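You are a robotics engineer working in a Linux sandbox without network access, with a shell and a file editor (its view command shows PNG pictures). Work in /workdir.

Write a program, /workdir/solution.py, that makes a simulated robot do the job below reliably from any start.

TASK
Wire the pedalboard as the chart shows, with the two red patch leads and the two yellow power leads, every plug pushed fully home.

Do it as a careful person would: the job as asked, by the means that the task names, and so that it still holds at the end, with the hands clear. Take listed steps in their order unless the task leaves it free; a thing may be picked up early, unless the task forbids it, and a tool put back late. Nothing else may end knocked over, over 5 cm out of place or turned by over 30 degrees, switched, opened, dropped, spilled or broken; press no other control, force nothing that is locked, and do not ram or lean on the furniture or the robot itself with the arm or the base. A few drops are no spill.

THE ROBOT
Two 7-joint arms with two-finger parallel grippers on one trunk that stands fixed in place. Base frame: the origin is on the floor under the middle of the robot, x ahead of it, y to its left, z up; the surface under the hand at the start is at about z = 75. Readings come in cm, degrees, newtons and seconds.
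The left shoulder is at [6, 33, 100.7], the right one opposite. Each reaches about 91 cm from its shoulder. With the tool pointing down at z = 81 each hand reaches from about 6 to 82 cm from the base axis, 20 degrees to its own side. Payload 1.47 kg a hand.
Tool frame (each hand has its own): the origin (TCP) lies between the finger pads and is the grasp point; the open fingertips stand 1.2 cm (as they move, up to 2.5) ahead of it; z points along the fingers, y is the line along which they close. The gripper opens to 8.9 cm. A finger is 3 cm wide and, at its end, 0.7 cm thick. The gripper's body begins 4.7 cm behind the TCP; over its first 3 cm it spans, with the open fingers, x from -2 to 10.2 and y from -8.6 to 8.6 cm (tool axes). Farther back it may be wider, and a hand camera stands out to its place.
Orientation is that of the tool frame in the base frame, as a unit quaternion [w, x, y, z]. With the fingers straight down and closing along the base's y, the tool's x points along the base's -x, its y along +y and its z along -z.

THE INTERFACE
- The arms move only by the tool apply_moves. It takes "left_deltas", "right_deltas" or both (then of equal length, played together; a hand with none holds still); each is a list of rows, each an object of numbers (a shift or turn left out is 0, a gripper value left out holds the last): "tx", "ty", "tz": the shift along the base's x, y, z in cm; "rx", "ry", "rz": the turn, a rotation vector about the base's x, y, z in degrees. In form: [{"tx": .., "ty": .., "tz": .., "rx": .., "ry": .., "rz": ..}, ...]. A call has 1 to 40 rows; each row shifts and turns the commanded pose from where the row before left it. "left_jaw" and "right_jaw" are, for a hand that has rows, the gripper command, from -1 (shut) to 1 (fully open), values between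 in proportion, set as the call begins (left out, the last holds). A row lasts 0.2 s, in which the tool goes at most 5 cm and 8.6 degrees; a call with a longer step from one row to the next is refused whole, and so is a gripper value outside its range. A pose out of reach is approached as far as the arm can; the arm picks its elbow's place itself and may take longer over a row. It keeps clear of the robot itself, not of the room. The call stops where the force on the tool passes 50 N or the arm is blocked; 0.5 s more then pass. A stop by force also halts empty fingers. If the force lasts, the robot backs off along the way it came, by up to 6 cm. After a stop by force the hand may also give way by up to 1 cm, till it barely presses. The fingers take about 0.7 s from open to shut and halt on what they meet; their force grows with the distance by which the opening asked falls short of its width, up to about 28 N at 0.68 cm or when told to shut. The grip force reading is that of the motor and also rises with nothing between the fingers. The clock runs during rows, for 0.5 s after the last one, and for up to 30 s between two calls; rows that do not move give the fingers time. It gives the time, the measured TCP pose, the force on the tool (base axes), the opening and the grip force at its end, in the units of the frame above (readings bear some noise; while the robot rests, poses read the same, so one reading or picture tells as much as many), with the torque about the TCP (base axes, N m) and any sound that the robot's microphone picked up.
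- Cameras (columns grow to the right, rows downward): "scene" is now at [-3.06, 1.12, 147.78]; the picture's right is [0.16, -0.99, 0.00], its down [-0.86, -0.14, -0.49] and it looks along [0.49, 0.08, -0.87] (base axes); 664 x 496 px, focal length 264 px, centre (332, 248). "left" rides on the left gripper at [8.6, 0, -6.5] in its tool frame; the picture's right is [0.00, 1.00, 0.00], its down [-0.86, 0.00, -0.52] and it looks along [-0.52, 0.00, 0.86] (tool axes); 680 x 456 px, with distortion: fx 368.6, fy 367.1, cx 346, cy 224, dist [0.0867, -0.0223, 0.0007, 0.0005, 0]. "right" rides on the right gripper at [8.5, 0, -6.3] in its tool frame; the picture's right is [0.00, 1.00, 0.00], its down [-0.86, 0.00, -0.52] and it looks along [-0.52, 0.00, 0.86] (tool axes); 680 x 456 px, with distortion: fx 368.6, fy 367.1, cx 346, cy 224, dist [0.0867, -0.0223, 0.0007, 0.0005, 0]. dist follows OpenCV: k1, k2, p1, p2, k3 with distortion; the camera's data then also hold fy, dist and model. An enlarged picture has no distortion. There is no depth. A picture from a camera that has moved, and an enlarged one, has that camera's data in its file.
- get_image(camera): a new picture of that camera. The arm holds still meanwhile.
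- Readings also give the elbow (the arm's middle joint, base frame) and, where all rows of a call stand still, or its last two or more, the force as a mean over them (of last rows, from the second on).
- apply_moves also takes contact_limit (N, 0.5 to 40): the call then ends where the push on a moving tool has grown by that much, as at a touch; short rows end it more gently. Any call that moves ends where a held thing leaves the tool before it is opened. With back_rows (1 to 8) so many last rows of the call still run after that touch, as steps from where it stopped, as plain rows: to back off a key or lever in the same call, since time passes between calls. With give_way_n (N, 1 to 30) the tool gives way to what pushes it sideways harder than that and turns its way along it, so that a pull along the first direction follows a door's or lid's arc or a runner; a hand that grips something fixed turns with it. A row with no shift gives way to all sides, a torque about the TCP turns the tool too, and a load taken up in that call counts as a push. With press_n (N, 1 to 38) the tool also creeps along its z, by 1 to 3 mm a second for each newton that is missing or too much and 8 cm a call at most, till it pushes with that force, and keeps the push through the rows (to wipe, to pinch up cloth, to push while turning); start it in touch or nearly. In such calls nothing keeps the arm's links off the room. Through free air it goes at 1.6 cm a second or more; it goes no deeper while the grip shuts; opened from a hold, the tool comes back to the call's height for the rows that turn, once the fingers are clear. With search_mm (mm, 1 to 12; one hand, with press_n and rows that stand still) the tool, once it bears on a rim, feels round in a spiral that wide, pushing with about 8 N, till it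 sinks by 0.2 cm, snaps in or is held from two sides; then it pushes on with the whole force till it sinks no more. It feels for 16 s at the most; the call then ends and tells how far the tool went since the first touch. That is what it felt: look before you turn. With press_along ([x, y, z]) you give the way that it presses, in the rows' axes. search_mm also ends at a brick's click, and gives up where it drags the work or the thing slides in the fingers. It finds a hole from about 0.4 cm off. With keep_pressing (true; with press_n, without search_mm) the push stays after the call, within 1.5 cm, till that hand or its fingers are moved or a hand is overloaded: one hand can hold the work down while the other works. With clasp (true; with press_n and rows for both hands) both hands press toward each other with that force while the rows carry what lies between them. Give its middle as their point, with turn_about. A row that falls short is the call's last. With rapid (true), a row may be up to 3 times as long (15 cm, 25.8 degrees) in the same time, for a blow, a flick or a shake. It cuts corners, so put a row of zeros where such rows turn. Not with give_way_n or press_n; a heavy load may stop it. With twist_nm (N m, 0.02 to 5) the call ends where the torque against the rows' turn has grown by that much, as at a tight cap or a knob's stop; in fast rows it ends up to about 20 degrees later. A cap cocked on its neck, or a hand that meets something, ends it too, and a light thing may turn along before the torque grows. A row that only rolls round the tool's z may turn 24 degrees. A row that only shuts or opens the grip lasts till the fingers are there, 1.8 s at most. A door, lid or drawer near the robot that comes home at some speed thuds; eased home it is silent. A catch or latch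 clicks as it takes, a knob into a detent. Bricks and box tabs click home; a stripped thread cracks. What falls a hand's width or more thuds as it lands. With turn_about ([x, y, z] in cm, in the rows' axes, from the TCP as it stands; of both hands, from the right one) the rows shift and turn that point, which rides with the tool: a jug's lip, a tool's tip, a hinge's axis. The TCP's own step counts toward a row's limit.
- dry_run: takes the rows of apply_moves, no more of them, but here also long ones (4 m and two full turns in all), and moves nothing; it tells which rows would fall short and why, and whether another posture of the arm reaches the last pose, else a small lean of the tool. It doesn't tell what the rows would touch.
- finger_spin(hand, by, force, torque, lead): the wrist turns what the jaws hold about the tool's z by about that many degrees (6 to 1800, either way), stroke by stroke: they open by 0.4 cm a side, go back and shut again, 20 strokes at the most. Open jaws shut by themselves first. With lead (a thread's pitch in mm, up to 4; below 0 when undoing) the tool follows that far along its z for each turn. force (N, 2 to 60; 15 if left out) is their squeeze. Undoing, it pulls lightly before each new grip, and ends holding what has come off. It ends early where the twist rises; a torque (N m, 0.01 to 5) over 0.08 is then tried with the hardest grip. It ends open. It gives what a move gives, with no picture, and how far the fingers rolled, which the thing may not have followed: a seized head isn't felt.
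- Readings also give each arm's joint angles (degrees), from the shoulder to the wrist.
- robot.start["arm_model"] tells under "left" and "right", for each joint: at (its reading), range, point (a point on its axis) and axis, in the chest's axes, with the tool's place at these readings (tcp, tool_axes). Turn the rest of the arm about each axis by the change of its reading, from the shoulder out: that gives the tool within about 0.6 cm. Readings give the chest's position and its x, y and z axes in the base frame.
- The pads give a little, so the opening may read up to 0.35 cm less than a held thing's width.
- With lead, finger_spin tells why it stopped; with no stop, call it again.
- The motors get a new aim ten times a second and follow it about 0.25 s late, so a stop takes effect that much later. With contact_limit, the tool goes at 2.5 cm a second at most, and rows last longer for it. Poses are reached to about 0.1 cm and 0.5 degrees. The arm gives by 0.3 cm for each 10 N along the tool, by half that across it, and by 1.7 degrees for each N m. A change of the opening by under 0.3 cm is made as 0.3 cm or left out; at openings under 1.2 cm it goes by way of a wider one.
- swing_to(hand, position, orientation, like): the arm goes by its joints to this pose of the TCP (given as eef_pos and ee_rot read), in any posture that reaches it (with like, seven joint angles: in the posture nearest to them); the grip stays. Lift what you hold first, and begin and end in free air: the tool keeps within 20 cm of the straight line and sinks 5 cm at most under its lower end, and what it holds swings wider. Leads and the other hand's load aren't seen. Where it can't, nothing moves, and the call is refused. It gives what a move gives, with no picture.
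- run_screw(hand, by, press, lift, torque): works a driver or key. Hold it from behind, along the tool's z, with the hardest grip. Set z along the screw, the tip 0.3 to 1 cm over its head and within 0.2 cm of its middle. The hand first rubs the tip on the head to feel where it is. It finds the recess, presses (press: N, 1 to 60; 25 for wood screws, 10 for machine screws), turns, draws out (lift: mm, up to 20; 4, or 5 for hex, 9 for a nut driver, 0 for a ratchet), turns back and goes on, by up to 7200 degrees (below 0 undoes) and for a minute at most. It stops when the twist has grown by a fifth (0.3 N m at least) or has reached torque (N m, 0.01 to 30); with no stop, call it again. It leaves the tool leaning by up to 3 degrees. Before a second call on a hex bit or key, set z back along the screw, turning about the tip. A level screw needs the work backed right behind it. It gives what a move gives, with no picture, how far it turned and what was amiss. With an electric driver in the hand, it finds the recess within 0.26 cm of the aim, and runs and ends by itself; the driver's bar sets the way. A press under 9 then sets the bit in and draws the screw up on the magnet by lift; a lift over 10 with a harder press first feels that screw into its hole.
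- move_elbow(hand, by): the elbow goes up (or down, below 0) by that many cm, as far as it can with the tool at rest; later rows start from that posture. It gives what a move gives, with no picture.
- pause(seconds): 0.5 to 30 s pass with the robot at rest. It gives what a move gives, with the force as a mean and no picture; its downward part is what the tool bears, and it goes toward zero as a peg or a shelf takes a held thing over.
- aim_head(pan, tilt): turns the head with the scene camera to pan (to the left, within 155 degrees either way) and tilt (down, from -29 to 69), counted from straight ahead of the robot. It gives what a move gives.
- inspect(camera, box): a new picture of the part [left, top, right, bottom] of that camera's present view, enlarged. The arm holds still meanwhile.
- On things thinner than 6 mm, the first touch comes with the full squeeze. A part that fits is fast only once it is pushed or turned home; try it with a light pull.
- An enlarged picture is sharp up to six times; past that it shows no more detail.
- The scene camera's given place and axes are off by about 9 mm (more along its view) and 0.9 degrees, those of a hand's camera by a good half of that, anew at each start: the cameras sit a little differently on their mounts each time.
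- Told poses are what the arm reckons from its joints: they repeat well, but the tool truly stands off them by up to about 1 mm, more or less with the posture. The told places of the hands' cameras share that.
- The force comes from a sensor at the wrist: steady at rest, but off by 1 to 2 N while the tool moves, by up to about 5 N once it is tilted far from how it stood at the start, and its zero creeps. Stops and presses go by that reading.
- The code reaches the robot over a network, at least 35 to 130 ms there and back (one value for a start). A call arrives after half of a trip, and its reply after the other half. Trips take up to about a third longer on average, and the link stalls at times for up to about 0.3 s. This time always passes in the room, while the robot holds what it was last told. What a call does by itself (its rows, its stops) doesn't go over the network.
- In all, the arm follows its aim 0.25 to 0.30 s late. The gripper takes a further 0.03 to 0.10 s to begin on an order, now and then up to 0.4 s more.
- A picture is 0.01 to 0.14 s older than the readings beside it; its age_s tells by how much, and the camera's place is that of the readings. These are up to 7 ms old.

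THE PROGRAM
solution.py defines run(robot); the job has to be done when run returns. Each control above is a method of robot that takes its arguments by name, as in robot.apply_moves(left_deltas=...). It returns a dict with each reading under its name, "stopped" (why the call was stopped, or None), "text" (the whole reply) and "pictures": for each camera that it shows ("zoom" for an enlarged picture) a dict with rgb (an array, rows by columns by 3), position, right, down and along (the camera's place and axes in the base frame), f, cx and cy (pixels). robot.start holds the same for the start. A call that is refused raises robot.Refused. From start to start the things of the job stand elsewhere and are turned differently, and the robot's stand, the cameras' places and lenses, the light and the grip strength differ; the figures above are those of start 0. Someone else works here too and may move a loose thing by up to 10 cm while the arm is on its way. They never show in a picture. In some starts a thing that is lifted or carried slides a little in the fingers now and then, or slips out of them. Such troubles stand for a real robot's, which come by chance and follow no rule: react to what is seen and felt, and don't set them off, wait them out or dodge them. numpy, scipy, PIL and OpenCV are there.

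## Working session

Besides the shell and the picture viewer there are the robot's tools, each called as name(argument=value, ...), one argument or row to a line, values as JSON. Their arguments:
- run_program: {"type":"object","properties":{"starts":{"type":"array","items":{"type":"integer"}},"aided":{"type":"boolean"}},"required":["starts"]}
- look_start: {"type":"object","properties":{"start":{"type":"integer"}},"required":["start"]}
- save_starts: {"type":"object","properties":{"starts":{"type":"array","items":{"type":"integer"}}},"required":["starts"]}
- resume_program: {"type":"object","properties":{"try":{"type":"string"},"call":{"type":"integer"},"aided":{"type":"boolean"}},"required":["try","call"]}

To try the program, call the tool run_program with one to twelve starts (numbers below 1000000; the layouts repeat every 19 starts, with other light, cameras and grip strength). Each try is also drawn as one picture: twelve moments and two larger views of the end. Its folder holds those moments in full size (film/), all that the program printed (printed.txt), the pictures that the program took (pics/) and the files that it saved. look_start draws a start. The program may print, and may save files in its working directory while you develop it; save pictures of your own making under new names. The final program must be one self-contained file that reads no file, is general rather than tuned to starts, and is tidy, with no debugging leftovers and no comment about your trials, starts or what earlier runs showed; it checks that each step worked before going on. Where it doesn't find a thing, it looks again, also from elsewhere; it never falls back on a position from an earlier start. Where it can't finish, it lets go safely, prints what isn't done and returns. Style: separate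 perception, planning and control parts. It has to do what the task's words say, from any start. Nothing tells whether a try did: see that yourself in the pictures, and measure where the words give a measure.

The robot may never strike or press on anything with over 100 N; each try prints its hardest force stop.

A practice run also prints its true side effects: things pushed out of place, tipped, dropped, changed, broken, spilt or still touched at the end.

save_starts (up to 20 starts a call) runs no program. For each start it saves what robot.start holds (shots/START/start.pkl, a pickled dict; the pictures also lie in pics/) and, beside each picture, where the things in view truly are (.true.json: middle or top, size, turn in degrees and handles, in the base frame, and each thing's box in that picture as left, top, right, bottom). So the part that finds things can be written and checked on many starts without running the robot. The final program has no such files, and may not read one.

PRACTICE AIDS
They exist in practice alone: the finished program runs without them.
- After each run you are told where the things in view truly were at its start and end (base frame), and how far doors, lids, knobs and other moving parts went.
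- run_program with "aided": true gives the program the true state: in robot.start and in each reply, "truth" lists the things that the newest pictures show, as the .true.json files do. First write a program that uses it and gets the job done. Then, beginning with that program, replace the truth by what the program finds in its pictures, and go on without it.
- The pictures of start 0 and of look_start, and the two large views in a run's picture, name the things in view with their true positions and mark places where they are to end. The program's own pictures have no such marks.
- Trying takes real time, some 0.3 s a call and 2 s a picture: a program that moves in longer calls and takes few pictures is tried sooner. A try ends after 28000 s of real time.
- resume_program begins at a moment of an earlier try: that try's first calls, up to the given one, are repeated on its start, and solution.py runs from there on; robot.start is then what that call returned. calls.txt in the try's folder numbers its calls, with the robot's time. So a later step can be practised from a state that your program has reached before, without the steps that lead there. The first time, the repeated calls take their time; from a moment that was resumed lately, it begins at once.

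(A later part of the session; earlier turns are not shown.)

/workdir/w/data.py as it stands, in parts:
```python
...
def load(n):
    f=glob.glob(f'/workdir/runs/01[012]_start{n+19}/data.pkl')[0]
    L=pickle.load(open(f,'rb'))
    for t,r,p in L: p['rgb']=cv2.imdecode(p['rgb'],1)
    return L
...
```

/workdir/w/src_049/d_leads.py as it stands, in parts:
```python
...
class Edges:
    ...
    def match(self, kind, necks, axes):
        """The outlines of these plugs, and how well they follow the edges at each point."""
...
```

View /tmp/a.png

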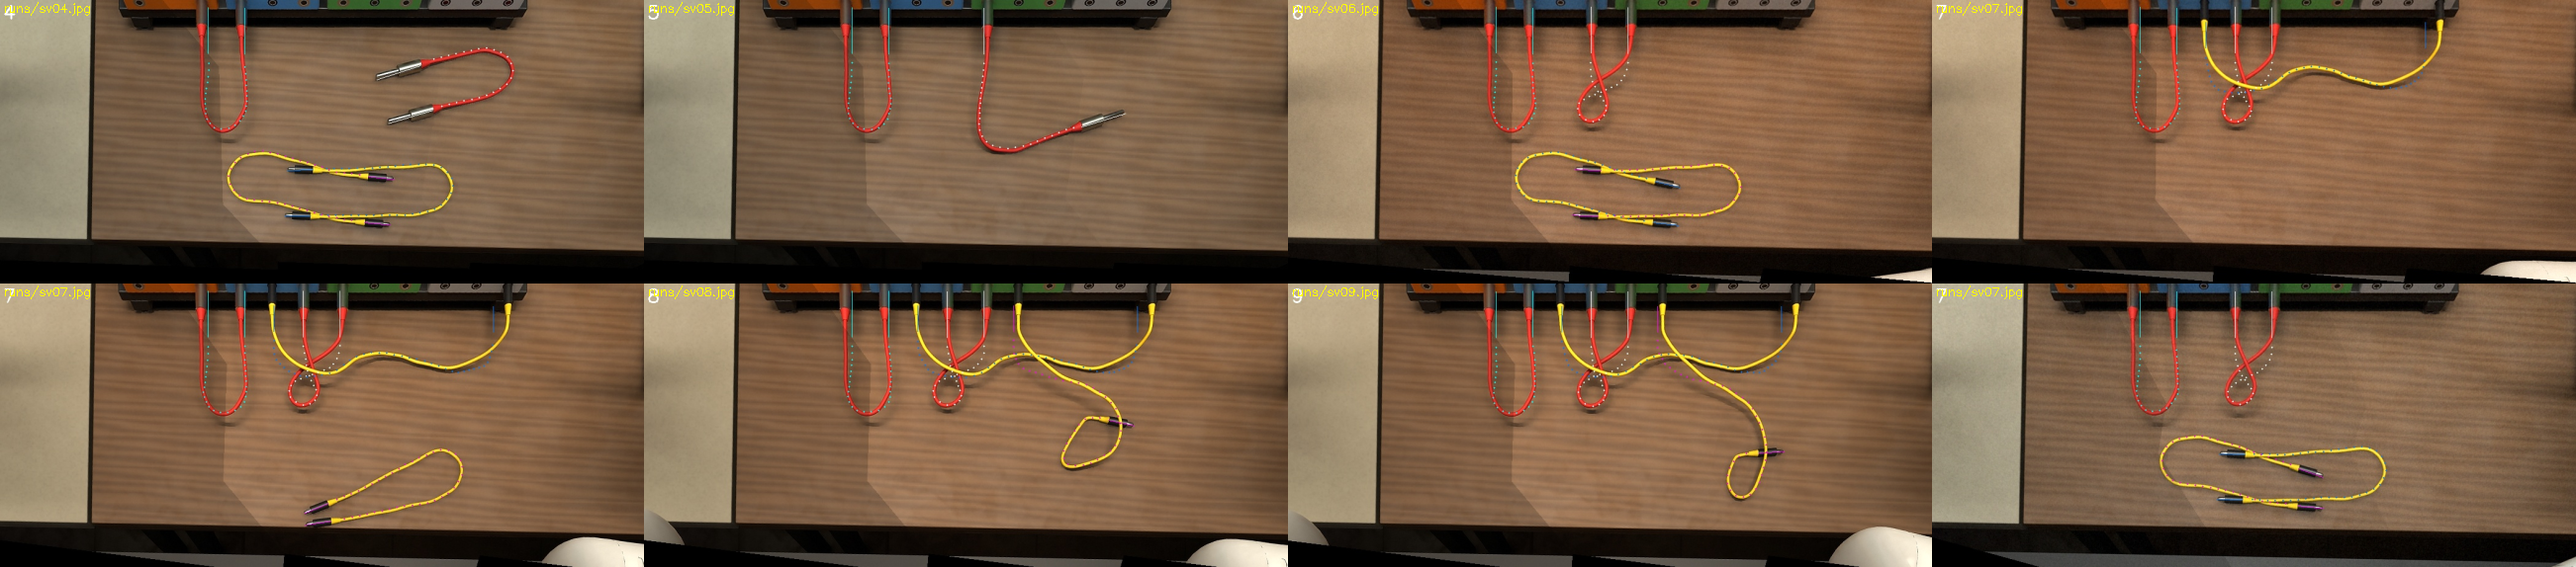

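```bash
cd /workdir && python3 - <<'E'
import re,glob,numpy as np
R=[]
for f in glob.glob('runs/0[34]*/log.txt'):
    for l in open(f):
        m=re.match(r'  held (\d+) s ([-\d.]+) dtip \[([^\]]*)\] pitch ([-\d.]+).* w ([\d.]+) truth-prior \[([^\]]*)\]',l)
        if m:
            d=np.array(m[3].split(),float);e=np.array(m[6].split(),float)
            R.append((float(m[2]),np.linalg.norm(d),np.linalg.norm(e),float(m[5]),f[5:18],m[1]))
a=np.array([r[:4] for r in R])
for lo,hi in ((-1,.15),(.15,.2),(.2,.25),(.25,.32),(.32,.4),(.4,.5),(.5,2)):
    k=(a[:,0]>lo)&(a[:,0]<=hi); print(lo,hi,k.sum(),'wrong',(a[k,2]>0.35).sum(), [(r[4][4:],r[5],r[0],round(r[1],1),round(r[2],1)) for r in R if lo<r[0]<=hi and (hi<0.33 or r[2]>0.35)][:14])
E
sed -n '/^def held_plug/,/^def hanging_plug/p' src/d_leads.py; python3 - <<'E'
import pickle,cv2,numpy as np
ims=[]
for f in ('344/held08','344/held10','344/held13','344/held07'):
    d=pickle.load(open(f'/workdir/runs/049_start{f}.pkl','rb'));i=cv2.imdecode(d['side']['rgb'],1)[:,:,::-1]
    ims.append(cv2.resize((255*(i/255.)**0.5).astype(np.uint8),None,fx=.6,fy=.6,interpolation=cv2.INTER_AREA))
cv2.imwrite('/tmp/a.png',np.hstack(ims))
E
```

```text
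-1 0.15 4 wrong 1 [('start230/', '8', 0.13, np.float64(0.3), np.float64(0.2)), ('start230/', '13', 0.15, np.float64(0.2), np.float64(0.3)), ('start344/', '10', 0.13, np.float64(0.5), np.float64(1.6)), ('start344/', '11', 0.14, np.float64(1.8), np.float64(0.1))]
0.15 0.2 4 wrong 2 [('start230/', '9', 0.2, np.float64(0.4), np.float64(0.1)), ('start230/', '14', 0.2, np.float64(1.2), np.float64(1.1)), ('start249/', '10', 0.18, np.float64(0.2), np.float64(1.2)), ('start344/', '12', 0.2, np.float64(1.8), np.float64(0.1))]
0.2 0.25 4 wrong 4 [('start230/', '15', 0.24, np.float64(1.3), np.float64(1.0)), ('start154/', '9', 0.21, np.float64(0.2), np.float64(1.1)), ('start344/', '13', 0.23, np.float64(1.0), np.float64(1.8)), ('start344/', '14', 0.24, np.float64(1.0), np.float64(1.8))]
0.25 0.32 11 wrong 9 [('start230/', '5', 0.28, np.float64(0.9), np.float64(0.7)), ('start230/', '7', 0.29, np.float64(0.8), np.float64(0.8)), ('start230/', '11', 0.3, np.float64(0.3), np.float64(1.3)), ('start230/', '13', 0.29, np.float64(0.3), np.float64(1.3)), ('start154/', '7', 0.28, np.float64(0.9), np.float64(2.4)), ('start249/', '7', 0.28, np.float64(0.8), np.float64(2.1)), ('start344/', '8', 0.31, np.float64(0.9), np.float64(0.2)), ('start344/', '9', 0.31, np.float64(0.8), np.float64(0.1)), ('start344/', '15', 0.26, np.float64(1.0), np.float64(1.8)), ('start192/', '6', 0.27, np.float64(0.3), np.float64(0.9)), ('start240/', '2', 0.3, np.float64(1.1), np.float64(3.2))]
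0.32 0.4 14 wrong 5 [('start230/', '10', 0.4, np.float64(2.4), np.float64(1.4)), ('start154/', '5', 0.37, np.float64(2.6), np.float64(1.8)), ('start154/', '12', 0.34, np.float64(2.5), np.float64(1.2)), ('start154/', '14', 0.34, np.float64(0.3), np.float64(1.4)), ('start273/', '7', 0.37, np.float64(0.2), np.float64(1.3))]
0.4 0.5 55 wrong 2 [('start249/', '5', 0.44, np.float64(2.5), np.float64(1.8)), ('start273/', '5', 0.45, np.float64(0.5), np.float64(1.4))]
0.5 2 657 wrong 4 [('start230/', '6', 0.52, np.float64(0.6), np.float64(0.7)), ('start230/', '3', 0.75, np.float64(0.7), np.float64(0.4)), ('start230/', '4', 0.69, np.float64(0.6), np.float64(0.4)), ('start230/', '9', 0.6, np.float64(0.8), np.float64(0.5))]
def held_plug(view, offset, pose, expected):
    """Fit the plug in a hand's fingers to a picture from the side, and give the fit's strength.

    Both plugs are in the tool's frame, where the pads leave it free to slide and to pitch. It is
    sought near where it is expected, then further off. `offset` is how far, in pixels, things
    show from where they are reckoned to be.
    """
    kind, edges = expected.kind, Edges(view, pose.position, offset)
    lever, play = kind.barrel - GRIP_SETBACK, np.array([0.6, 0.45, 9.0])

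    def plugs(changes):
        axes = Rotation.from_euler("y", changes[:, 2:], degrees=True).apply(expected.axis)
        return expected.at(lever) + changes[:, [0, 0, 1]] * [1, 0, 1] - lever * axes, axes

    def strength(changes):
        necks, axes = plugs(changes)
        points, fits = edges.match(kind, pose.position + necks @ pose.axes.T, axes @ pose.axes.T)
        shown = past_finger(points, view.position, pose, kind.radius)
        return ((fits - 0.15) * shown).sum(1) / np.sqrt(35 * np.maximum(shown.sum(1), 35))

    def merit(changes):
        return strength(changes) - 0.02 * np.log1p((2 * changes / play) ** 2).sum(1)

    random, best = np.random.default_rng(0), np.zeros((1, 3))
    for spread, count in ((0.5, 4000), (1.0, 8000), (2.0, 20000)):
        guesses = np.clip(random.laplace(0, spread, (count, 3)), -4.5, 4.5) * play
        best = best_guess(merit, np.r_[best, guesses], 0.2 * play, 6)
        if strength(best)[0] > 0.5:
            break
    (neck,), (axis,) = plugs(best)
    return Plug(kind, neck, axis), strength(best)[0]
```

View /tmp/a.png

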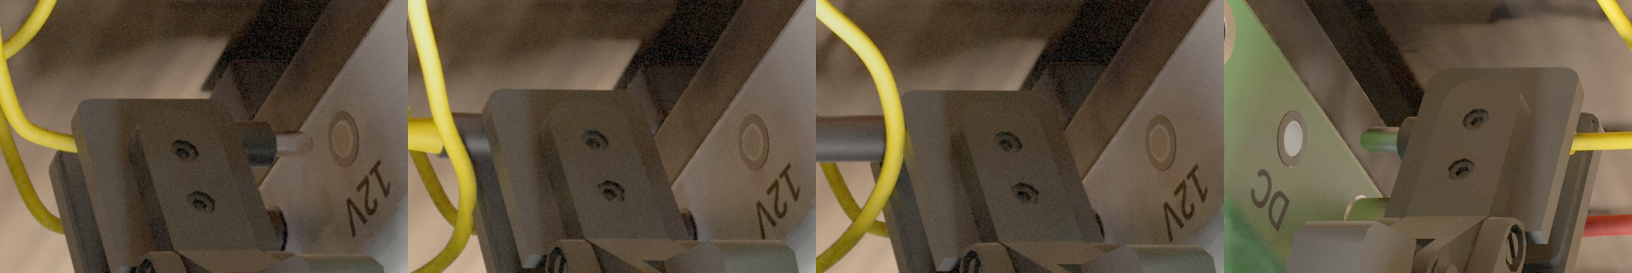

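```bash
cd /workdir; ls; ls w | head -100; wc -l src/*.py; cat build.sh
```

```text
__pycache__
build.sh
pics
runs
shots
solution.py
src
start0
w
after_reds.sh
cal.py
cal19.pkl
cal2.py
cal3.py
cam.py
cl.py
cmp.py
coarse.py
collect.py
crops.py
d1.py
d2.py
d3.py
d_leads_038.py
data.py
debug.py
det.py
diag1.py
diag2.py
diag3.py
diag4.py
diag5.py
diag6.py
diag7.py
exp1.py
exp_L.py
exp_hang.py
exp_pinch.py
f_control_touchdown.py
final_043.py
h1.py
h2.py
h3.py
h4.py
hd.py
he.py
hn.py
hq.py
hq_new.pkl
hq_old.pkl
hv.py
ik.py
ik2.py
kin.py
l.txt
lay.png
lay.py
left.png
lg.sh
lgs.sh
lib0.py
lib1.py
m0.png
m1.png
m2.png
m3.png
m4.png
mkres.py
mont.py
p1.py
p2.py
p3.py
q1.py
q2.py
q3.py
q4.py
r1.txt
r2.txt
rest.py
resume.py
right.png
roll.py
s1.py
s2.py
s3.py
s4.py
s5.py
sim.py
sim2.py
src_018
src_020
src_021
src_022
src_027
src_028
src_030
src_032
src_033
src_039
src_042
src_049
src_old
sum.sh
t.png
t1.py
t2.png
t2.py
t3.py
t4.py
   233 src/a_geometry.py
   170 src/b_board.py
    60 src/c_chart.py
   467 src/d_leads.py
   706 src/e_plan.py
   587 src/f_control.py
  2223 total
#!/bin/bash
cd /workdir; cat src/[a-f]_*.py > solution.py
[ "$1" = final ] || cat w/debug.py >> solution.py
python3 -m py_compile solution.py && wc -l solution.py
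```

```bash
cd /workdir; cat src/e_plan.py
```

```text
# ======================================================================================
# Planning: which plug next, with which hand, and by which way
#
# The cables are springy and the plugs roll. A short red lead is wired one end after the other.
# A long yellow one would whip about, so it is hung up and then held by both its plugs.
# ======================================================================================

SHOULDERS = {hand: np.array([6.0, 33.0 * SIDE[hand], 100.7]) for hand in HANDS}
EASY_YAW = {hand: -40.0 * SIDE[hand] for hand in HANDS}      # the middle of a wrist's range
PARKED = {hand: Pose(np.array([30.0, 48.0 * SIDE[hand], 108.0]), -70.0 * SIDE[hand])
          for hand in HANDS}
PARKED_JOINTS = [15.0, -47.0, -29.0, 130.0, -21.0, 92.0, -77.0]      # with the elbow drawn back
HOVER_HEIGHT = 13.5       # of the TCP: the fingertips pass over the knobs
CARRY_HEIGHT = 18.0       # of the TCP: a held lead's cable passes over the others
LOW_TIPS = 0.1            # height of the fingertips in a grasp on the table
HIGH_TIPS = 0.45          # the same where they have to shut above a cable
FIRM_OVERLAP = 0.2        # by which they have to reach past a plug's axis to hold it well
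STAND_OFF = 1.5           # between a plug's tip and its socket before it goes in
HANG = np.array([0.0, 7.0, 36.0])      # from the far plug of a hanging lead to the left hand

# Points on the hand, with the fingers nearly shut: toward the camera, across, above the tips.
HAND_POINTS = np.array(
    [(x, side * y, h)
     for h, depth, y in ((0, 1.5, 2.1), (3, 1.6, 3.3), (5, 2.0, 4.3), (7.2, 2.0, 4.7))
     for x in (-depth, 0, depth) for side in (-1, -0.5, 0, 0.5, 1)]
    + [(x, y, 7.4) for x in (4, 6, 8, 10.3) for y in (-2.6, 0, 2.6)])


@dataclass
class Grasp:
    """A hand's pose on a lead's plug or, without one, on its cable; and the fingers' opening.

    A grasp is `backward` where the plug's tip points away from the hand's camera. The fingers
    come down `ahead` of the pose, toward the plug's tip (below 0: behind it), and slide to it.
    """
    lead: Lead
    plug: Plug
    hand: str
    pose: Pose
    opening: float
    backward: bool
    cost: float
    ahead: float = 0.0

    @property
    def socket(self):
        return self.plug and self.plug.socket


@dataclass
class Step:
    """Take hold of a lead, carry it along `way`, and put each hand's plug into its socket.

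    Without sockets the way ends on the table; without a way the plug is only pushed on in its
    socket. `spot` is where the way is to leave the lead's other plug.
    """
    grasp: Grasp
    way: list
    cost: float
    sockets: dict = None
    spot: np.ndarray = None


# ---- poses ----

def hover_pose(board, pose, height=HOVER_HEIGHT):
    return pose.at_height(board.table + height)


def grasp_pose(point, yaw, tips):
    """The pose with the fingers round a point and their tips at the level `tips`."""
    return Pose(np.r_[point[:2], tips + FINGER_REACH], yaw)


def grip_point(plug):
    return plug.at(plug.kind.barrel - GRIP_SETBACK)


def plug_in_hand(plug, pose):
    """A plug in the frame of the tool that has shut on it, centred between the pads."""
    neck, axis = (plug.neck - pose.position) @ pose.axes, plug.axis @ pose.axes
    return Plug(plug.kind, neck * [1, 0, 1], unit(axis * [1, 0, 1]))


def free_length(held):
    """How far the tip of a held plug stands out past the fingers."""
    corners = [(FINGER_HALF_WIDTH * np.sign(held.axis[0]), 0, z) for z in (1.0, FINGER_REACH)]
    return ((held.tip - corners) @ held.axis).min()


def aimed_pose(board, hand, held, socket, distance=STAND_OFF):
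    """The tool pose that points a held plug straight at a socket, its tip that far from it.

    At a far socket the hand leans toward its shoulder, which only rolls the plug. It tilts over
    the board no further than keeps it off the knobs.
    """
    facing, hole = np.sign(held.axis[0]), board.socket(socket)
    yaw = EASY_YAW[hand] + wrap(board.yaw + 90 * (1 - facing) - EASY_YAW[hand])
    lean = -25.0 * facing * SIDE[hand] * ramp(gap(hole, SHOULDERS[hand]), 65, 75)
    pose = Pose(np.zeros(3), yaw, facing * max(np.degrees(np.arcsin(held.axis[2])), -12.0), lean)
    return pose.shifted(hole - distance * board.inward - pose.place(held).tip)


def viewing_pose(target, yaw, tilt, distance):
    """The tool pose from which the hand's camera looks at a point from that distance."""
    axes = Pose(target, yaw, tilt).axes
    return Pose(target - axes @ (distance * CAMERA_AXES[2] + CAMERA), yaw, tilt)


def watching_pose(board, hand, socket):
    """The pose from which a hand sees a socket and the plug before it from the side."""
    side = SIDE[hand]
    pose = Pose(board.at(18.0, SOCKETS[socket][0] + 28.5 * side, SOCKET_HEIGHT + 19.0),
                board.yaw + 90 * side, -20.0)
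    return pose.shifted(-pose.axes @ CAMERA)


def calibration_pose(board, hand, number):
    """One of six poses from which a hand's camera sees the sockets from different sides."""
    along, turn, tilt, distance = ((0, 0, -25, 30), (0, 0, -22, 19), (3, 45, -15, 20),
                                   (3, -15, -15, 20), (-5, 0, -2, 24), (0, 25, -30, 24))[number]
    side = SIDE[hand]
    middle = np.clip(10 * side - board.y / 2, -16, 16)
    return viewing_pose(board.at(0, middle + along * side, SOCKET_HEIGHT),
                        board.yaw + (turn - 180) * side, tilt, distance)


def overview_pose(board, hand):
    """The pose from which a hand's camera sees the table before the board."""
    return viewing_pose(board.at(5.0, 11.0 * SIDE[hand]), board.yaw - 180 * SIDE[hand], 0.0, 48.0)


def way_between(board, start, goal):
    """Back from the board, up, across and down again."""
    back = start.shifted(-board.inward * max(0.0, 5.5 - board.local(start.position)[0]))
    return [back] + [hover_pose(board, pose, CARRY_HEIGHT) for pose in (back, goal)] + [goal]


# ---- what an arm can reach, and where the fingers have room ----

def reach_strain(hand, places):
    """How hard places are to reach with the fingers down: 0 at ease, 1 at about the limit."""
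    distance = gap(places, SHOULDERS[hand])
    furthest = np.interp(places[..., 2], (85, 105, 120), (71, 64, 52))
    return np.maximum(np.maximum((distance - furthest + 14) / 14, (32 - distance) / 10), 0)


def reach_cost(hand, places):
    effort = reach_strain(hand, places)
    return 3 * effort ** 2 + 25 * ramp(effort, 0.8, 1.1)


def strain(hand, pose):
    """How awkward a pose is for an arm and its wrist, on the same scale."""
    below_wrist = pose.position - 25.0 * pose.axes[:, 2] * [1, 1, 0]
    return max(reach_strain(hand, below_wrist), (abs(pose.yaw - EASY_YAW[hand]) - 110) / 55)


def wrist_poses(point, yaw, tips):
    """The hands and poses in reach that lay the fingers along a line, also the other way round."""
    for hand, halves in itertools.product(HANDS, range(-2, 3)):
        pose = grasp_pose(point, wrap(yaw) + 180.0 * halves, tips)
        if strain(hand, pose) < 1.2:
            yield hand, pose, halves % 2 == 1


def board_clearance(survey, pose):
    """Least distance between a hand that stands on the table and the board with its plugs."""
    points = (pose.position - UP * FINGER_REACH + HAND_POINTS[:, :1] * heading(pose.yaw)
              + HAND_POINTS[:, 1:2] * heading(pose.yaw + 90) + HAND_POINTS[:, 2:] * UP)
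    u, v, h = survey.board.local(points).T
    least = np.maximum(u - 0.3, abs(v) - BOARD_HALF_LENGTH).min()
    for name in survey.proud:
        place, kind = SOCKETS[name]
        outside = [u - kind.barrel - kind.boot, abs(v - place) - kind.radius,
                   h - SOCKET_HEIGHT - kind.radius]
        least = min(least, np.max(outside, axis=0).min())
    return least


def lead_chain(lead):
    """Points along a whole lead, from tip to tip, with their radii."""
    kind = lead.kind
    along = np.arange(-kind.boot, kind.barrel + kind.shaft, 0.4)
    radii = np.where((along < 0) | (along > kind.barrel), kind.shaft_radius, kind.radius)
    ends = [np.c_[plug.at(along), radii] for plug in lead.plugs]
    cable = np.c_[lead.cable, np.full(len(lead.cable), kind.cable_radius)]
    return np.concatenate([end[::-1] for end in ends[:1]] + [cable] + ends[1:])


def clutter(survey, without=None, near=None, spare=0.0):
    """Points on all leads, with their radii; left out are a lead, or its part round a point.

    The height of a cable in the air isn't seen, so it counts twice along the line of sight.
    """
    parts, table = [np.zeros((0, 4))], survey.board.table
    for lead in survey.leads:
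        chain = lead_chain(lead)
        if lead is without:
            if near is None:
                continue
            run = np.r_[0, np.cumsum(gap(chain[1:], chain[:-1]))]
            nearest = np.linalg.norm(chain[:, :3] - near, axis=1).argmin()
            chain = chain[abs(run - run[nearest]) > spare]
        aloft = chain[(chain[:, 2] > table + 0.4) & (chain[:, 3] < 0.25)]
        higher = np.minimum(aloft[:, 2:3] + 3, table + SOCKET_HEIGHT)
        parts += [chain, np.c_[survey.view.onto(aloft[:, :3], higher), aloft[:, 3]]]
    return np.concatenate(parts)


def loose_plugs(survey, without):
    """The middles of the plugs that lie on the table, but for those of one lead."""
    return np.reshape([grip_point(plug) for lead in survey.leads if lead is not without
                       for plug in lead.plugs if not plug.socket], (-1, 3))


def nearest_gap(places, things):
    return np.min(gap(places[..., None, :], things), axis=-1, initial=9.0)


def finger_room(things, point, yaw, opening, tips):
    """Least distance between things and the patch that the fingers come down on and sweep."""
    things = things[things[:, 2] + things[:, 3] > tips]
    offsets = things[:, :3] - point
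    along = abs(offsets @ heading(yaw)) - FINGER_HALF_WIDTH
    across = abs(offsets @ heading(yaw + 90)) - opening / 2 - FINGER_THICKNESS
    outside = np.hypot(np.maximum(along, 0), np.maximum(across, 0))
    return np.min(outside + np.minimum(np.maximum(along, across), 0) - things[:, 3], initial=5.0)


def ground_cost(survey, things, places):
    """What it costs to have a plug lie at each of these places: 0 in the clear."""
    u, v, _ = np.moveaxis(survey.board.local(places), -1, 0)
    room = nearest_gap(places, things)
    return (12 * ramp(room, 3.6, 1.6) + 3 * ramp(room, 8.0, 3.0) + ramp(u, 13, 9)
            + 12 * ramp(u, 8, 4) + 12 * ramp(abs(v), 22, 30)
            + 8 * ramp(survey.table.inland(places), 6.0, 2.0))


def open_ground(survey, things):
    """Places before the board, and the cost of having a plug at each."""
    places = survey.board.at(*(grid.ravel() for grid in np.mgrid[10:25.0, -26:26.0]))
    return places, ground_cost(survey, things, places)


# ---- grasps ----

def standing_grasps(survey, lead, plug, point, yaw, tips, opening, ahead, cost):
    """The grasps with the fingers at a place on the table that keep the hand off the board."""
    grasps = []
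    for hand, pose, backward in wrist_poses(point, yaw, survey.board.table + tips):
        margin = min(board_clearance(survey, pose.shifted(by * heading(yaw))) for by in {0, ahead})
        if margin > 0.4:
            extra = 2 * ramp(margin, 1.5, 0.4) + 3 * strain(hand, pose) ** 2
            grasps.append(Grasp(lead, plug, hand, pose, opening, backward, cost + extra, ahead))
    return grasps


def straight_run(lead, plug):
    """How far from the place of its grip a plug's own lead keeps to its axis."""
    cable = lead.cable_from(plug)
    astray = abs((cable - plug.neck) @ heading(yaw_of(plug.axis) + 90)) > 0.45
    return max(gap(cable[astray.argmax()], grip_point(plug)), plug.kind.shaft + GRIP_SETBACK + 0.5)


def plug_grasps(survey, lead, plug):
    """The ways to take a plug by its barrel, on the table or in its socket.

    In a tight place a finger comes down close beside it, and may roll a neighbour aside a little.
    Or it comes down further off and slides up, wedging aside a cable or the lead's other plug.
    """
    kind, point, yaw = plug.kind, grip_point(plug), yaw_of(plug.axis)
    things = clutter(survey, lead, point, straight_run(lead, plug))
    things, fits = things[gap(things, point) < 11], []
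    if plug.socket:
        tips, opening = SOCKET_HEIGHT - kind.radius - 0.2, 2 * kind.radius + 1.0
        room = finger_room(things, point, yaw, opening, survey.board.table + tips)
        return [Grasp(lead, plug, hand, pose, opening, backward,
                      6 * ramp(room, 0.3, -0.5) + 3 * strain(hand, pose) ** 2)
                for hand, pose, backward in wrist_poses(point, yaw, survey.board.table + tips)]
    landings = [(LOW_TIPS, 0.0), (min(HIGH_TIPS, kind.radius - 0.11), 0.0)]
    bulky = things[(things[:, 3] > 0.25) | (things[:, 2] > survey.board.table + 0.4)]
    if finger_room(bulky, point, yaw, 2 * kind.radius + 2.0, survey.board.table) > 0:
        landings += [(LOW_TIPS, ahead) for ahead in (2.0, 4.0, 6.0)]
    elif any(gap(other.neck, plug.neck) < 2.5 and other.axis @ plug.axis > 0.7
             for other in lead.plugs if other is not plug):
        landings += [(LOW_TIPS, ahead) for ahead in (-2.0, -4.0, -6.0, -8.0)]
    wedged = finger_room(things, point, yaw, 2 * kind.radius + 0.8, survey.board.table + LOW_TIPS)
    wedging = 5 * ramp(wedged, -0.7, -1.0)
    for (tips, ahead), left, right in itertools.product(landings, *[(0.7, 0.4, 0.15)] * 2):
        middle = point + (left - right) / 2 * heading(yaw + 90)
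        opening = 2 * kind.radius + left + right
        room = finger_room(things, middle + ahead * plug.axis, yaw, opening,
                           survey.board.table + tips)
        cost = (2 * ramp(room, 1.0, 0.2) + 6 * ramp(room, 0.2, -0.2) + 2 * (tips > LOW_TIPS)
                + (1.5 + abs(ahead) / 2) * sum(ramp(np.array([left, right]), 0.7, 0.15) ** 2)
                + 2 * bool(ahead) + 0.2 * abs(ahead))
        if room > -0.2:
            weak = tips > kind.radius - FIRM_OVERLAP
            fits.append((cost + 12 * weak,
                         (middle, yaw, tips, opening, ahead, cost + wedging * (ahead > 0))))
    return fits and standing_grasps(survey, lead, plug, *min(fits, key=lambda fit: fit[0])[1])


def firm(grasp):
    """Whether the fingertips reach far enough down a plug's sides to carry it high."""
    return grasp.pose.position[2] - FINGER_REACH < grasp.plug.neck[2] - FIRM_OVERLAP


def free_plugs(survey, lead):
    return [plug for plug in lead.plugs if any(map(firm, plug_grasps(survey, lead, plug)))]


def pinches(survey, lead, index):
    """The ways to pinch a lead's cable at one of its points, which is enough to drag it."""
    point, yaw = lead.cable[index], yaw_of(lead.cable[index + 2] - lead.cable[index - 2])
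    room = finger_room(clutter(survey, lead, point, 4.0), point, yaw, 1.4, survey.board.table)
    if room < 0 or survey.table.inland(point) < 1.5:
        return []
    return standing_grasps(survey, lead, None, point, yaw, 0.0, 1.4, 0.0, 3 + 4 * ramp(room, 1, 0))
< truncated lines 321-408 >
...inward, initial=-7.0)
    way = [start.shifted(2.5 * UP - out * board.inward) for out in (0, length)]
    track = np.linspace(way[0].position, way[1].position)
    return ([start], 14.0) if nearest_gap(track, np.concatenate(loops)).min() < 1.2 else (way, 2.0)


def hanging_place(board, hand):
    """Where a long lead's far plug is to hang from a hand: ahead of the robot, over the table."""
    x, _, z = board.at(19.0, 0.0, 18.6)
    return np.array([x, 4.0 * SIDE[hand], z])


def hanging_pose(board, hand, held):
    """The pose in which a hand holds a long lead clear of the table, its plug pointing outward."""
    side, facing = SIDE[hand], np.sign(held.axis[0])
    return Pose(hanging_place(board, hand) + HANG * [1, side, 1],
                90.0 * side * facing, -35.0 * facing)


def hanging_way(survey, grasp, start):
    """The way up to the hanging pose, and a cost.

    Another lead that lies on this one slides off where the plug goes forward and tips as it
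    rises. That takes room, and a plug that already points the way it is to hang.
    """
    top = hanging_pose(survey.board, grasp.hand, plug_in_hand(grasp.plug, grasp.pose))
    lifted, cost = lifted_pose(survey.board, start), 10 * tangle(survey, grasp.lead)
    if (cost and abs(top.yaw - start.yaw) < 45
            and board_clearance(survey, start.shifted(5.0 * grasp.plug.axis)) > 0.4):
        lifted, cost = replace(lifted.shifted(8.0 * grasp.plug.axis), tilt=top.tilt), cost - 8
    halfway = lifted.shifted((top.position - lifted.position) * [0.3, 0.3, 0.65])
    return [lifted, halfway, top], cost


def catching_pose(hand, plug, short=0.0):
    """The pose with the fingers round a hanging plug from the side, or that much short of it.

    They follow the plug's slant as far as the wrist stays well above the table.
    """
    yaw = 75.0 * SIDE[hand]
    slant = np.degrees(np.arctan2(plug.axis @ heading(yaw), -plug.axis[2]))
    pose = Pose(plug.at(0.3), yaw, -90.0 + np.clip(slant, -10.0, 35.0))
    return pose.shifted(short * heading(yaw) - (FINGER_REACH - 1.1) * pose.axes[:, 2])


def waiting_pose(hand, place, short):
    """The same for a plug that would hang straight down from a place."""
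    return catching_pose(hand, Plug(POWER, place, -UP), short)


def spread_pose(hand, pose, place):
    """The pose, fingers down again, in which a hand holds its end of a lead caught at a place."""
    return Pose(place + [0.0, 13.0 * SIDE[hand], 2.0], pose.yaw)


def tangle(survey, lead):
    """How many loose leads lie on or under this one."""
    return sum(nearest_gap(lead_chain(lead), lead_chain(other)).min() < 0.8
               for other in survey.leads if other is not lead and not other.sockets)


def two_handed(survey, lead, plug, link):
    """The ways to begin a long lead at this plug, for both hands to wire it together.

    It ends up as a plain loop where the hand takes the end that curls toward its own side.
    """
    sockets = dict(zip(HANDS, sorted(link, key=lambda name: -SOCKETS[name][0])))
    for grasp in plug_grasps(survey, lead, plug):
        out, out_cost = way_out(survey, grasp)
        up, up_cost = hanging_way(survey, grasp, out[-1])
        cost = (grasp.cost + out_cost + up_cost + 4 * grasp.backward
                + 3 * ramp(SIDE[grasp.hand] * winding(lead, plug), 0, 120)
                + 30 * (not firm(grasp)) + 3 * ramp(survey.table.inland(plug.neck), 8, 2)
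                + reach_cost(grasp.hand, up[-2].position))
        yield Step(grasp, out + up, cost, sockets, hanging_place(survey.board, grasp.hand))


def span(link):
    return abs(SOCKETS[link[0]][0] - SOCKETS[link[1]][0])


def loop_ground(board, link):
    """Points of the table that a link's lead will hang over."""
    (left, kind), (right, _) = SOCKETS[link[0]], SOCKETS[link[1]]
    reach = 4 + np.sqrt(kind.cable ** 2 - span(link) ** 2) / 2
    across = np.linspace(left, right, int(span(link)))
    return board.at(*np.meshgrid(np.arange(4, reach), across)).reshape(-1, 3)


def open_links(survey, links):
    """The links that no lead makes yet."""
    return [link for link in links
            if not any(set(lead.sockets) == set(link) for lead in survey.leads)]


def wait_cost(link, todo):
    """Short links come first, so that the long leads come to lie on top; above all the red."""
    low, high = sorted(SOCKETS[name][0] for name in link)
    return sum(16.0 if SOCKETS[other[0]][1] is JACK and low < SOCKETS[other[0]][0] < high else 3.0
               for other in todo if span(other) < span(link) - 1)


def haul_cost(survey, lead, link, todo):
    """What it costs in carrying to give that link to this lead rather than to the other one."""
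    def haul(lead, link):
        return gap(lead.cable.mean(0), sum(map(survey.board.socket, link)) / 2) ** 2 / 100

    costs = [haul(lead, link) + haul(other, second) - haul(lead, second) - haul(other, link)
             for other in survey.leads if other is not lead and other.kind is lead.kind
             for second in todo if second != link and SOCKETS[second[0]][1] is lead.kind]
    return np.clip(max(costs, default=0.0), 0, 8)


def burial_cost(survey, lead, link):
    """What it costs that this link's lead will hang over others that have yet to be taken.

    A red loop stays in the air, so it does no harm to a yellow lead that keeps a plug free.
    """
    ground, cost = loop_ground(survey.board, link), 0.0
    for other in survey.leads:
        if other is lead or other.sockets:
            continue
        if lead.kind is POWER:
            cost += 24 * ramp(nearest_gap(lead_chain(other), ground), 1.5, 0.5).mean() ** 0.5
        if other.kind is POWER:
            plugs = free_plugs(survey, other) or other.plugs
            cost += 18 * ramp(max(nearest_gap(grip_point(plug), ground) for plug in plugs), 3, 2)
    return cost


def wiring_steps(survey, links):
    """Steps that finish a lead, begin one, or begin a begun one anew, each with an extra cost."""
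    todo, begun = open_links(survey, links), any(len(lead.sockets) == 1 for lead in survey.leads)
    for lead, link in itertools.product(survey.leads, todo):
        if (SOCKETS[link[0]][1] is not lead.kind or len(lead.sockets) == 2
                or any(name in survey.proud and name not in lead.sockets for name in link)):
            continue
        choice = (wait_cost(link, todo) + haul_cost(survey, lead, link, todo)
                  + burial_cost(survey, lead, link))
        orders = (link, link[::-1])
        for plug in lead.plugs:
            extra = choice + (9 if plug.socket else 25 * begun)
            if lead.sockets and not plug.socket:
                extra, steps = 0, [step for socket, mate in orders if mate in lead.sockets
                                   for step in finishes(survey, lead, plug, socket)]
            elif lead.kind is POWER:
                steps = two_handed(survey, lead, plug, link)
            else:
                steps = [step for order in orders for step in layings(survey, lead, plug, *order)]
            yield from ((step, extra) for step in steps)


# ---- steps that clear the way ----

def outline(lead):
    """Five places along a lead: its plugs, and its cable at each quarter between them."""
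    places = lead.cable[np.linspace(0, len(lead.cable) - 1, 5).astype(int)]
    places[[0, -1][:len(lead.plugs)]] = [grip_point(plug) for plug in lead.plugs]
    return places


def dragged(lead, point, moves):
    """A lead's outline after each of these straight moves of a hand that holds it at a point.

    What lies near the hand goes with it, and the rest trails as a chain of rods does.
    """
    before, held = outline(lead), 4 * gap(lead.cable, point).argmin() / (len(lead.cable) - 1)
    after = np.tile(before, (len(moves), 1, 1))
    for share, k in itertools.product(np.linspace(0, 1, 9), np.argsort(abs(np.arange(5) - held))):
        if abs(k - held) < 0.8:
            after[:, k] = before[k] + share * moves
        else:
            leader = k + int(np.sign(held - k))
            rod = gap(before[k], before[leader]) * unit(after[:, k] - after[:, leader])
            after[:, k] = after[:, leader] + rod
    return after


def lying_cost(survey, lead, things, outlines):
    """What it costs to have a lead dragged into each of these outlines: 0 in the clear.

    One plug has to be fit to take; neither may stray over the table's edge or onto other leads.
    """
    plugs, travel = outlines[:, [0, -1]], gap(outlines, outline(lead))
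    other_legs = np.linspace(outlines[:, [-1, 0]], outlines[:, [-2, 1]], 6)
    crowding = 12 * ramp(gap(plugs, other_legs).min(0), 3.6, 1.6)
    stray = 0.2 * travel + 3 * ramp(travel, 0.3, 2.0)
    falling = ramp(survey.table.inland(outlines) - stray, 2.0, -1.0) * ramp(travel, 0.3, 2.0)
    shoving = ramp(nearest_gap(outlines, clutter(survey, lead)[::2]), 2.5, 1.0)
    return ((ground_cost(survey, things, plugs) + crowding)[:, :len(lead.plugs)].min(1)
            + falling @ (25, 5, 5, 5, 25) + 3 * (shoving * ramp(travel, 1, 4)).sum(1)
            + 3 * tangle(survey, lead) * np.minimum(travel.mean(1), 6)
            + 12 * ramp(survey.board.local(outlines)[..., 0].min(1), 3.5, 1.0))


def drags(survey, lead, reserved):
    """The ways to drag a loose lead low over the table, clear of all else and of `reserved`.

    A lead that is held by its cable may spring open, so that is done well off the table's edge.
    Nor is one moved toward an edge that it lies near, as it may roll on by itself.
    """
    things = clutter(survey, lead)[::2, :3]
    bearings, lengths = np.meshgrid(np.arange(0.0, 360.0, 15.0), (2, 3, 4, 6, 8, 10, 12, 15))
    moves = (heading(bearings) * lengths[..., None]).reshape(-1, 3)
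    inland = survey.table.inland(outline(lead) + np.r_[[np.zeros(3)], moves][:, None]).min(1)
    brink = 25 * ramp(inland[1:], 4.0, 2.0) * ramp(inland[0] - inland[1:], 0.0, 1.0)
    holds = ([plug_grasps(survey, lead, plug) for plug in lead.plugs]
             + [pinches(survey, lead, index) for index in range(6, len(lead.cable) - 6, 4)])
    for grasps in filter(None, holds):
        grasp = min(grasps, key=lambda each: each.cost)
        start = grasp.pose.shifted(0.3 * UP)
        ends = start.position + moves
        track = np.linspace(start.position, ends, 7)[2:]
        costs = (lying_cost(survey, lead, np.r_[things, reserved],
                            dragged(lead, start.position, moves))
                 + 0.3 * lengths.ravel() + 6 * ramp(nearest_gap(track, things), 3.0, 1.0).max(0)
                 + 20 * ramp(survey.table.inland(ends), 4 if grasp.plug else 11, 2)
                 + 20 * ramp(abs(survey.board.local(ends)[:, 1]), 25, 33)
                 + brink + reach_cost(grasp.hand, ends))
        end = start.shifted(moves[costs.argmin()])
        if board_clearance(survey, end) > 0.4:
            yield Step(grasp, [start, end], costs.min() + grasp.cost)


def lies_well(survey, lead, reserved):
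    """Whether a loose lead has a plug that can be taken, also once `reserved` is taken up."""
    return any(nearest_gap(grip_point(plug), reserved) > 3.0 for plug in free_plugs(survey, lead))


def blocked_plugs(survey, lead):
    """The red plugs on the table that can't be taken only because this lead lies in the way."""
    without = replace(survey, leads=[other for other in survey.leads if other is not lead])
    return [plug for other in without.leads if other.kind is JACK for plug in other.plugs
            if not any(plug_grasps(survey, other, end) for end in other.plugs if not end.socket)
            and not plug.socket and plug_grasps(without, other, plug)]


def clearing_steps(survey, links):
    """Steps that drag a loose lead which lies badly or is in the way, each with an extra cost."""
    todo, begun = open_links(survey, links), any(len(lead.sockets) == 1 for lead in survey.leads)
    for lead in survey.leads:
        if lead.sockets or not any(SOCKETS[link[0]][1] is lead.kind for link in todo):
            continue
        blocked = [grip_point(plug) for plug in blocked_plugs(survey, lead)]
        loops = [point for link in todo if SOCKETS[link[0]][1] is JACK and lead.kind is POWER
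                 for point in loop_ground(survey.board, link)]
        reserved = np.reshape(blocked + loops, (-1, 3))
        extra = 3 if blocked else (3 + 14 * begun + 4 * tangle(survey, lead)
                                   + 25 * lies_well(survey, lead, reserved))
        yield from ((step, extra) for step in drags(survey, lead, reserved))


def touching_pose(survey):
    """A hand and a pose with its fingertips on the barest part of the table."""
    places, _ = open_ground(survey, clutter(survey))
    room = np.minimum(nearest_gap(places, clutter(survey)), survey.table.inland(places))
    place = places[room.argmax()]
    hand = min(HANDS, key=lambda hand: reach_strain(hand, place))
    return hand, grasp_pose(place, PARKED[hand].yaw, survey.board.table)


def resting_way(survey, lead, pose, anchors):
    """The way on which a hand lays its plug on clear table, with slack to the lead's held ends."""
    places, costs = open_ground(survey, clutter(survey, lead))
    for anchor in anchors:
        costs += 3 * np.maximum(gap(places, anchor) - 0.75 * lead.kind.cable, 0)
    place = places[(costs + 0.4 * gap(places, pose.position)).argmin()]
    return way_between(survey.board, pose, grasp_pose(place, pose.yaw, survey.board.table + 0.4))


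# ---- the choice ----

def repeat_cost(step, old):
    """What a step costs on top for being like one that has been taken and has led back here."""
    new_pose, old_pose = step.grasp.pose, old.grasp.pose
    same_place = gap(new_pose.position, old_pose.position) < 1.5
    same_hold = step.grasp.hand == old.grasp.hand and abs(new_pose.yaw - old_pose.yaw) < 30
    if step.way and step.grasp.socket:
        return 3 * (old.spot is not None and gap(step.spot, old.spot) < 5) + same_place * same_hold
    return 3 * same_place * (1 + same_hold) + 2 * (not step.sockets and not old.sockets)


def without_loops(survey):
    """The survey less the cables of the wired leads, which give way to a finger if need be."""
    return replace(survey, leads=[replace(lead, cable=lead.cable[[0, -1]])
                                  if len(lead.sockets) == 2 else lead for lead in survey.leads])


def next_steps(survey, links, unseated, taken):
    """All steps that may help now, best first; `unseated` are sockets whose plugs aren't home."""
    options = [(Step(grasp, [], grasp.cost, {grasp.hand: plug.socket}), -20)
               for lead in survey.leads for plug in lead.plugs if plug.socket in unseated
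               for grasp in plug_grasps(survey, lead, plug)]
    options += [*wiring_steps(survey, links), *clearing_steps(survey, links)]
    steps = [replace(step, cost=step.cost + extra + sum(repeat_cost(step, old) for old in taken))
             for step, extra in options]
    return sorted(steps, key=lambda step: step.cost)
```

```bash
cd /workdir; sed -n 318,412p src/e_plan.py
```

```text
    if room < 0 or survey.table.inland(point) < 1.5:
        return []
    return standing_grasps(survey, lead, None, point, yaw, 0.0, 1.4, 0.0, 3 + 4 * ramp(room, 1, 0))


def start_pose(board, grasp):
    """Where a hand's way begins: on the table, or before the socket that it has drawn from."""
    way_out = bool(grasp.socket) * (STAND_OFF + grasp.lead.kind.shaft)
    return grasp.pose.shifted(-way_out * board.inward)


# ---- steps that wire a lead ----

def winding(lead, plug):
    """How far a lead turns in all, from its other end to this plug's tip (left is positive)."""
    path = np.r_[lead.cable_from(plug)[::-1], [plug.tip]]
    return wrap(np.diff(yaw_of(np.diff(path, axis=0)))).sum()


def aimings(survey, lead, plug, socket):
    """The grasps that can bring a plug before a socket, each with the pose there and a cost."""
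    for grasp in plug_grasps(survey, lead, plug):
        aimed = aimed_pose(survey.board, grasp.hand, plug_in_hand(plug, grasp.pose), socket)
        effort = strain(grasp.hand, aimed.shifted(survey.board.inward * (STAND_OFF + 2)))
        if effort < 1.3:
            yield grasp, aimed, (grasp.cost + 3 * grasp.backward + 3 * effort ** 2
                                 + 0.1 * abs(aimed.lean) + gap(plug.neck, aimed.position) / 15)


def finishes(survey, lead, plug, socket):
    """The ways to put in the loose plug of a lead whose other end is in."""
    for grasp, aimed, cost in aimings(survey, lead, plug, socket):
        twisted = abs(winding(lead, plug) + aimed.yaw - grasp.pose.yaw) > 360
        way = way_between(survey.board, grasp.pose, aimed)
        yield Step(grasp, way, cost + 3 * twisted, {grasp.hand: socket})


def bend_room(survey, lead, socket, curl):
    """How far from other leads' plugs the bend of a short lead lies once one end is in.

    `curl` is the side to which the cable then bends away from the socket.
    """
    along = SOCKETS[socket][0] + np.linspace(2, 11, 4) * curl
    bend = survey.board.at(np.linspace(17, 13, 4), along)
    return nearest_gap(bend, loose_plugs(survey, lead)).min()


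def laying_spot(survey, lead, socket, curl):
    """Where its free plug is let down: further aside where a slack bend would brush other plugs."""
    place, tight = SOCKETS[socket][0], ramp(bend_room(survey, lead, socket, curl), 5.5, 4.0)
    return survey.board.at(12.0, place + (19 + tight * np.clip(11 - place * curl, 0, 5)) * curl)


def landing_cost(survey, lead, socket, curl):
    """How bad the place is that the free plug swings to when the other one goes in."""
    board, things, place = survey.board, clutter(survey, lead), SOCKETS[socket][0]
    rests = [board.at(12.4 + u, place + 13.6 * curl + v) for u in (-1, 0, 1) for v in (-1, 0, 1)]
    room = np.array([[finger_room(things, rest, board.yaw + 72 * curl, 2.4, board.table + tips)
                      for tips in (LOW_TIPS, HIGH_TIPS)] for rest in rests])
    return (ramp(room, 0.4, -0.6).mean(0) @ (6, 12)
            + 7 * ramp(bend_room(survey, lead, socket, curl), 3.2, 1.8))


def layings(survey, lead, plug, socket, mate):
    """The ways to begin a short lead: hang it up, let its free plug down aside, and plug it in."""
    board, turning, costs = survey.board, winding(lead, plug), {}
    for curl in (1, -1):
        crossed = curl * (SOCKETS[mate][0] - SOCKETS[socket][0]) < 0
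        costs[curl] = (landing_cost(survey, lead, socket, curl) + 2.5 * crossed
                       + 12 * ramp(curl * turning, 0, -120))
    for (grasp, aimed, cost), curl in itertools.product(aimings(survey, lead, plug, socket), costs):
        spot = laying_spot(survey, lead, socket, curl)
        top = replace(aimed, position=spot + 9.0 * board.inward + 32.5 * UP)
        way = [hover_pose(board, start_pose(board, grasp), 24.0), top, top.shifted(-4 * UP),
               aimed.shifted(3 * UP), aimed]
        yield Step(grasp, way, cost + costs[curl] + 3 * strain(grasp.hand, top) ** 2,
                   {grasp.hand: socket}, spot)


def lifted_pose(board, pose):
    return replace(hover_pose(board, pose, CARRY_HEIGHT), tilt=0.0, lean=0.0)


def way_out(survey, grasp):
    """How a hand first gets its lead out from under wired ones, low over the table; and a cost."""
    board, start, chain = survey.board, start_pose(survey.board, grasp), lead_chain(grasp.lead)
    loops = [other.cable for other in survey.leads if other.sockets and other is not grasp.lead]
    above = [loop for loop in loops if nearest_gap(chain, loop).min() < 0.6]
    if grasp.socket or not above:
        return [start], 0.0
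    length = 7.0 + np.max((start.position - np.concatenate(above)) @ board.inward, initial=-7.0)
    way = [start.shifted(2.5 * UP - out * board.inward) for out in (0, length)]
    track = np.linspace(way[0].position, way[1].position)
    return ([start], 14.0) if nearest_gap(track, np.concatenate(loops)).min() < 1.2 else (way, 2.0)
```

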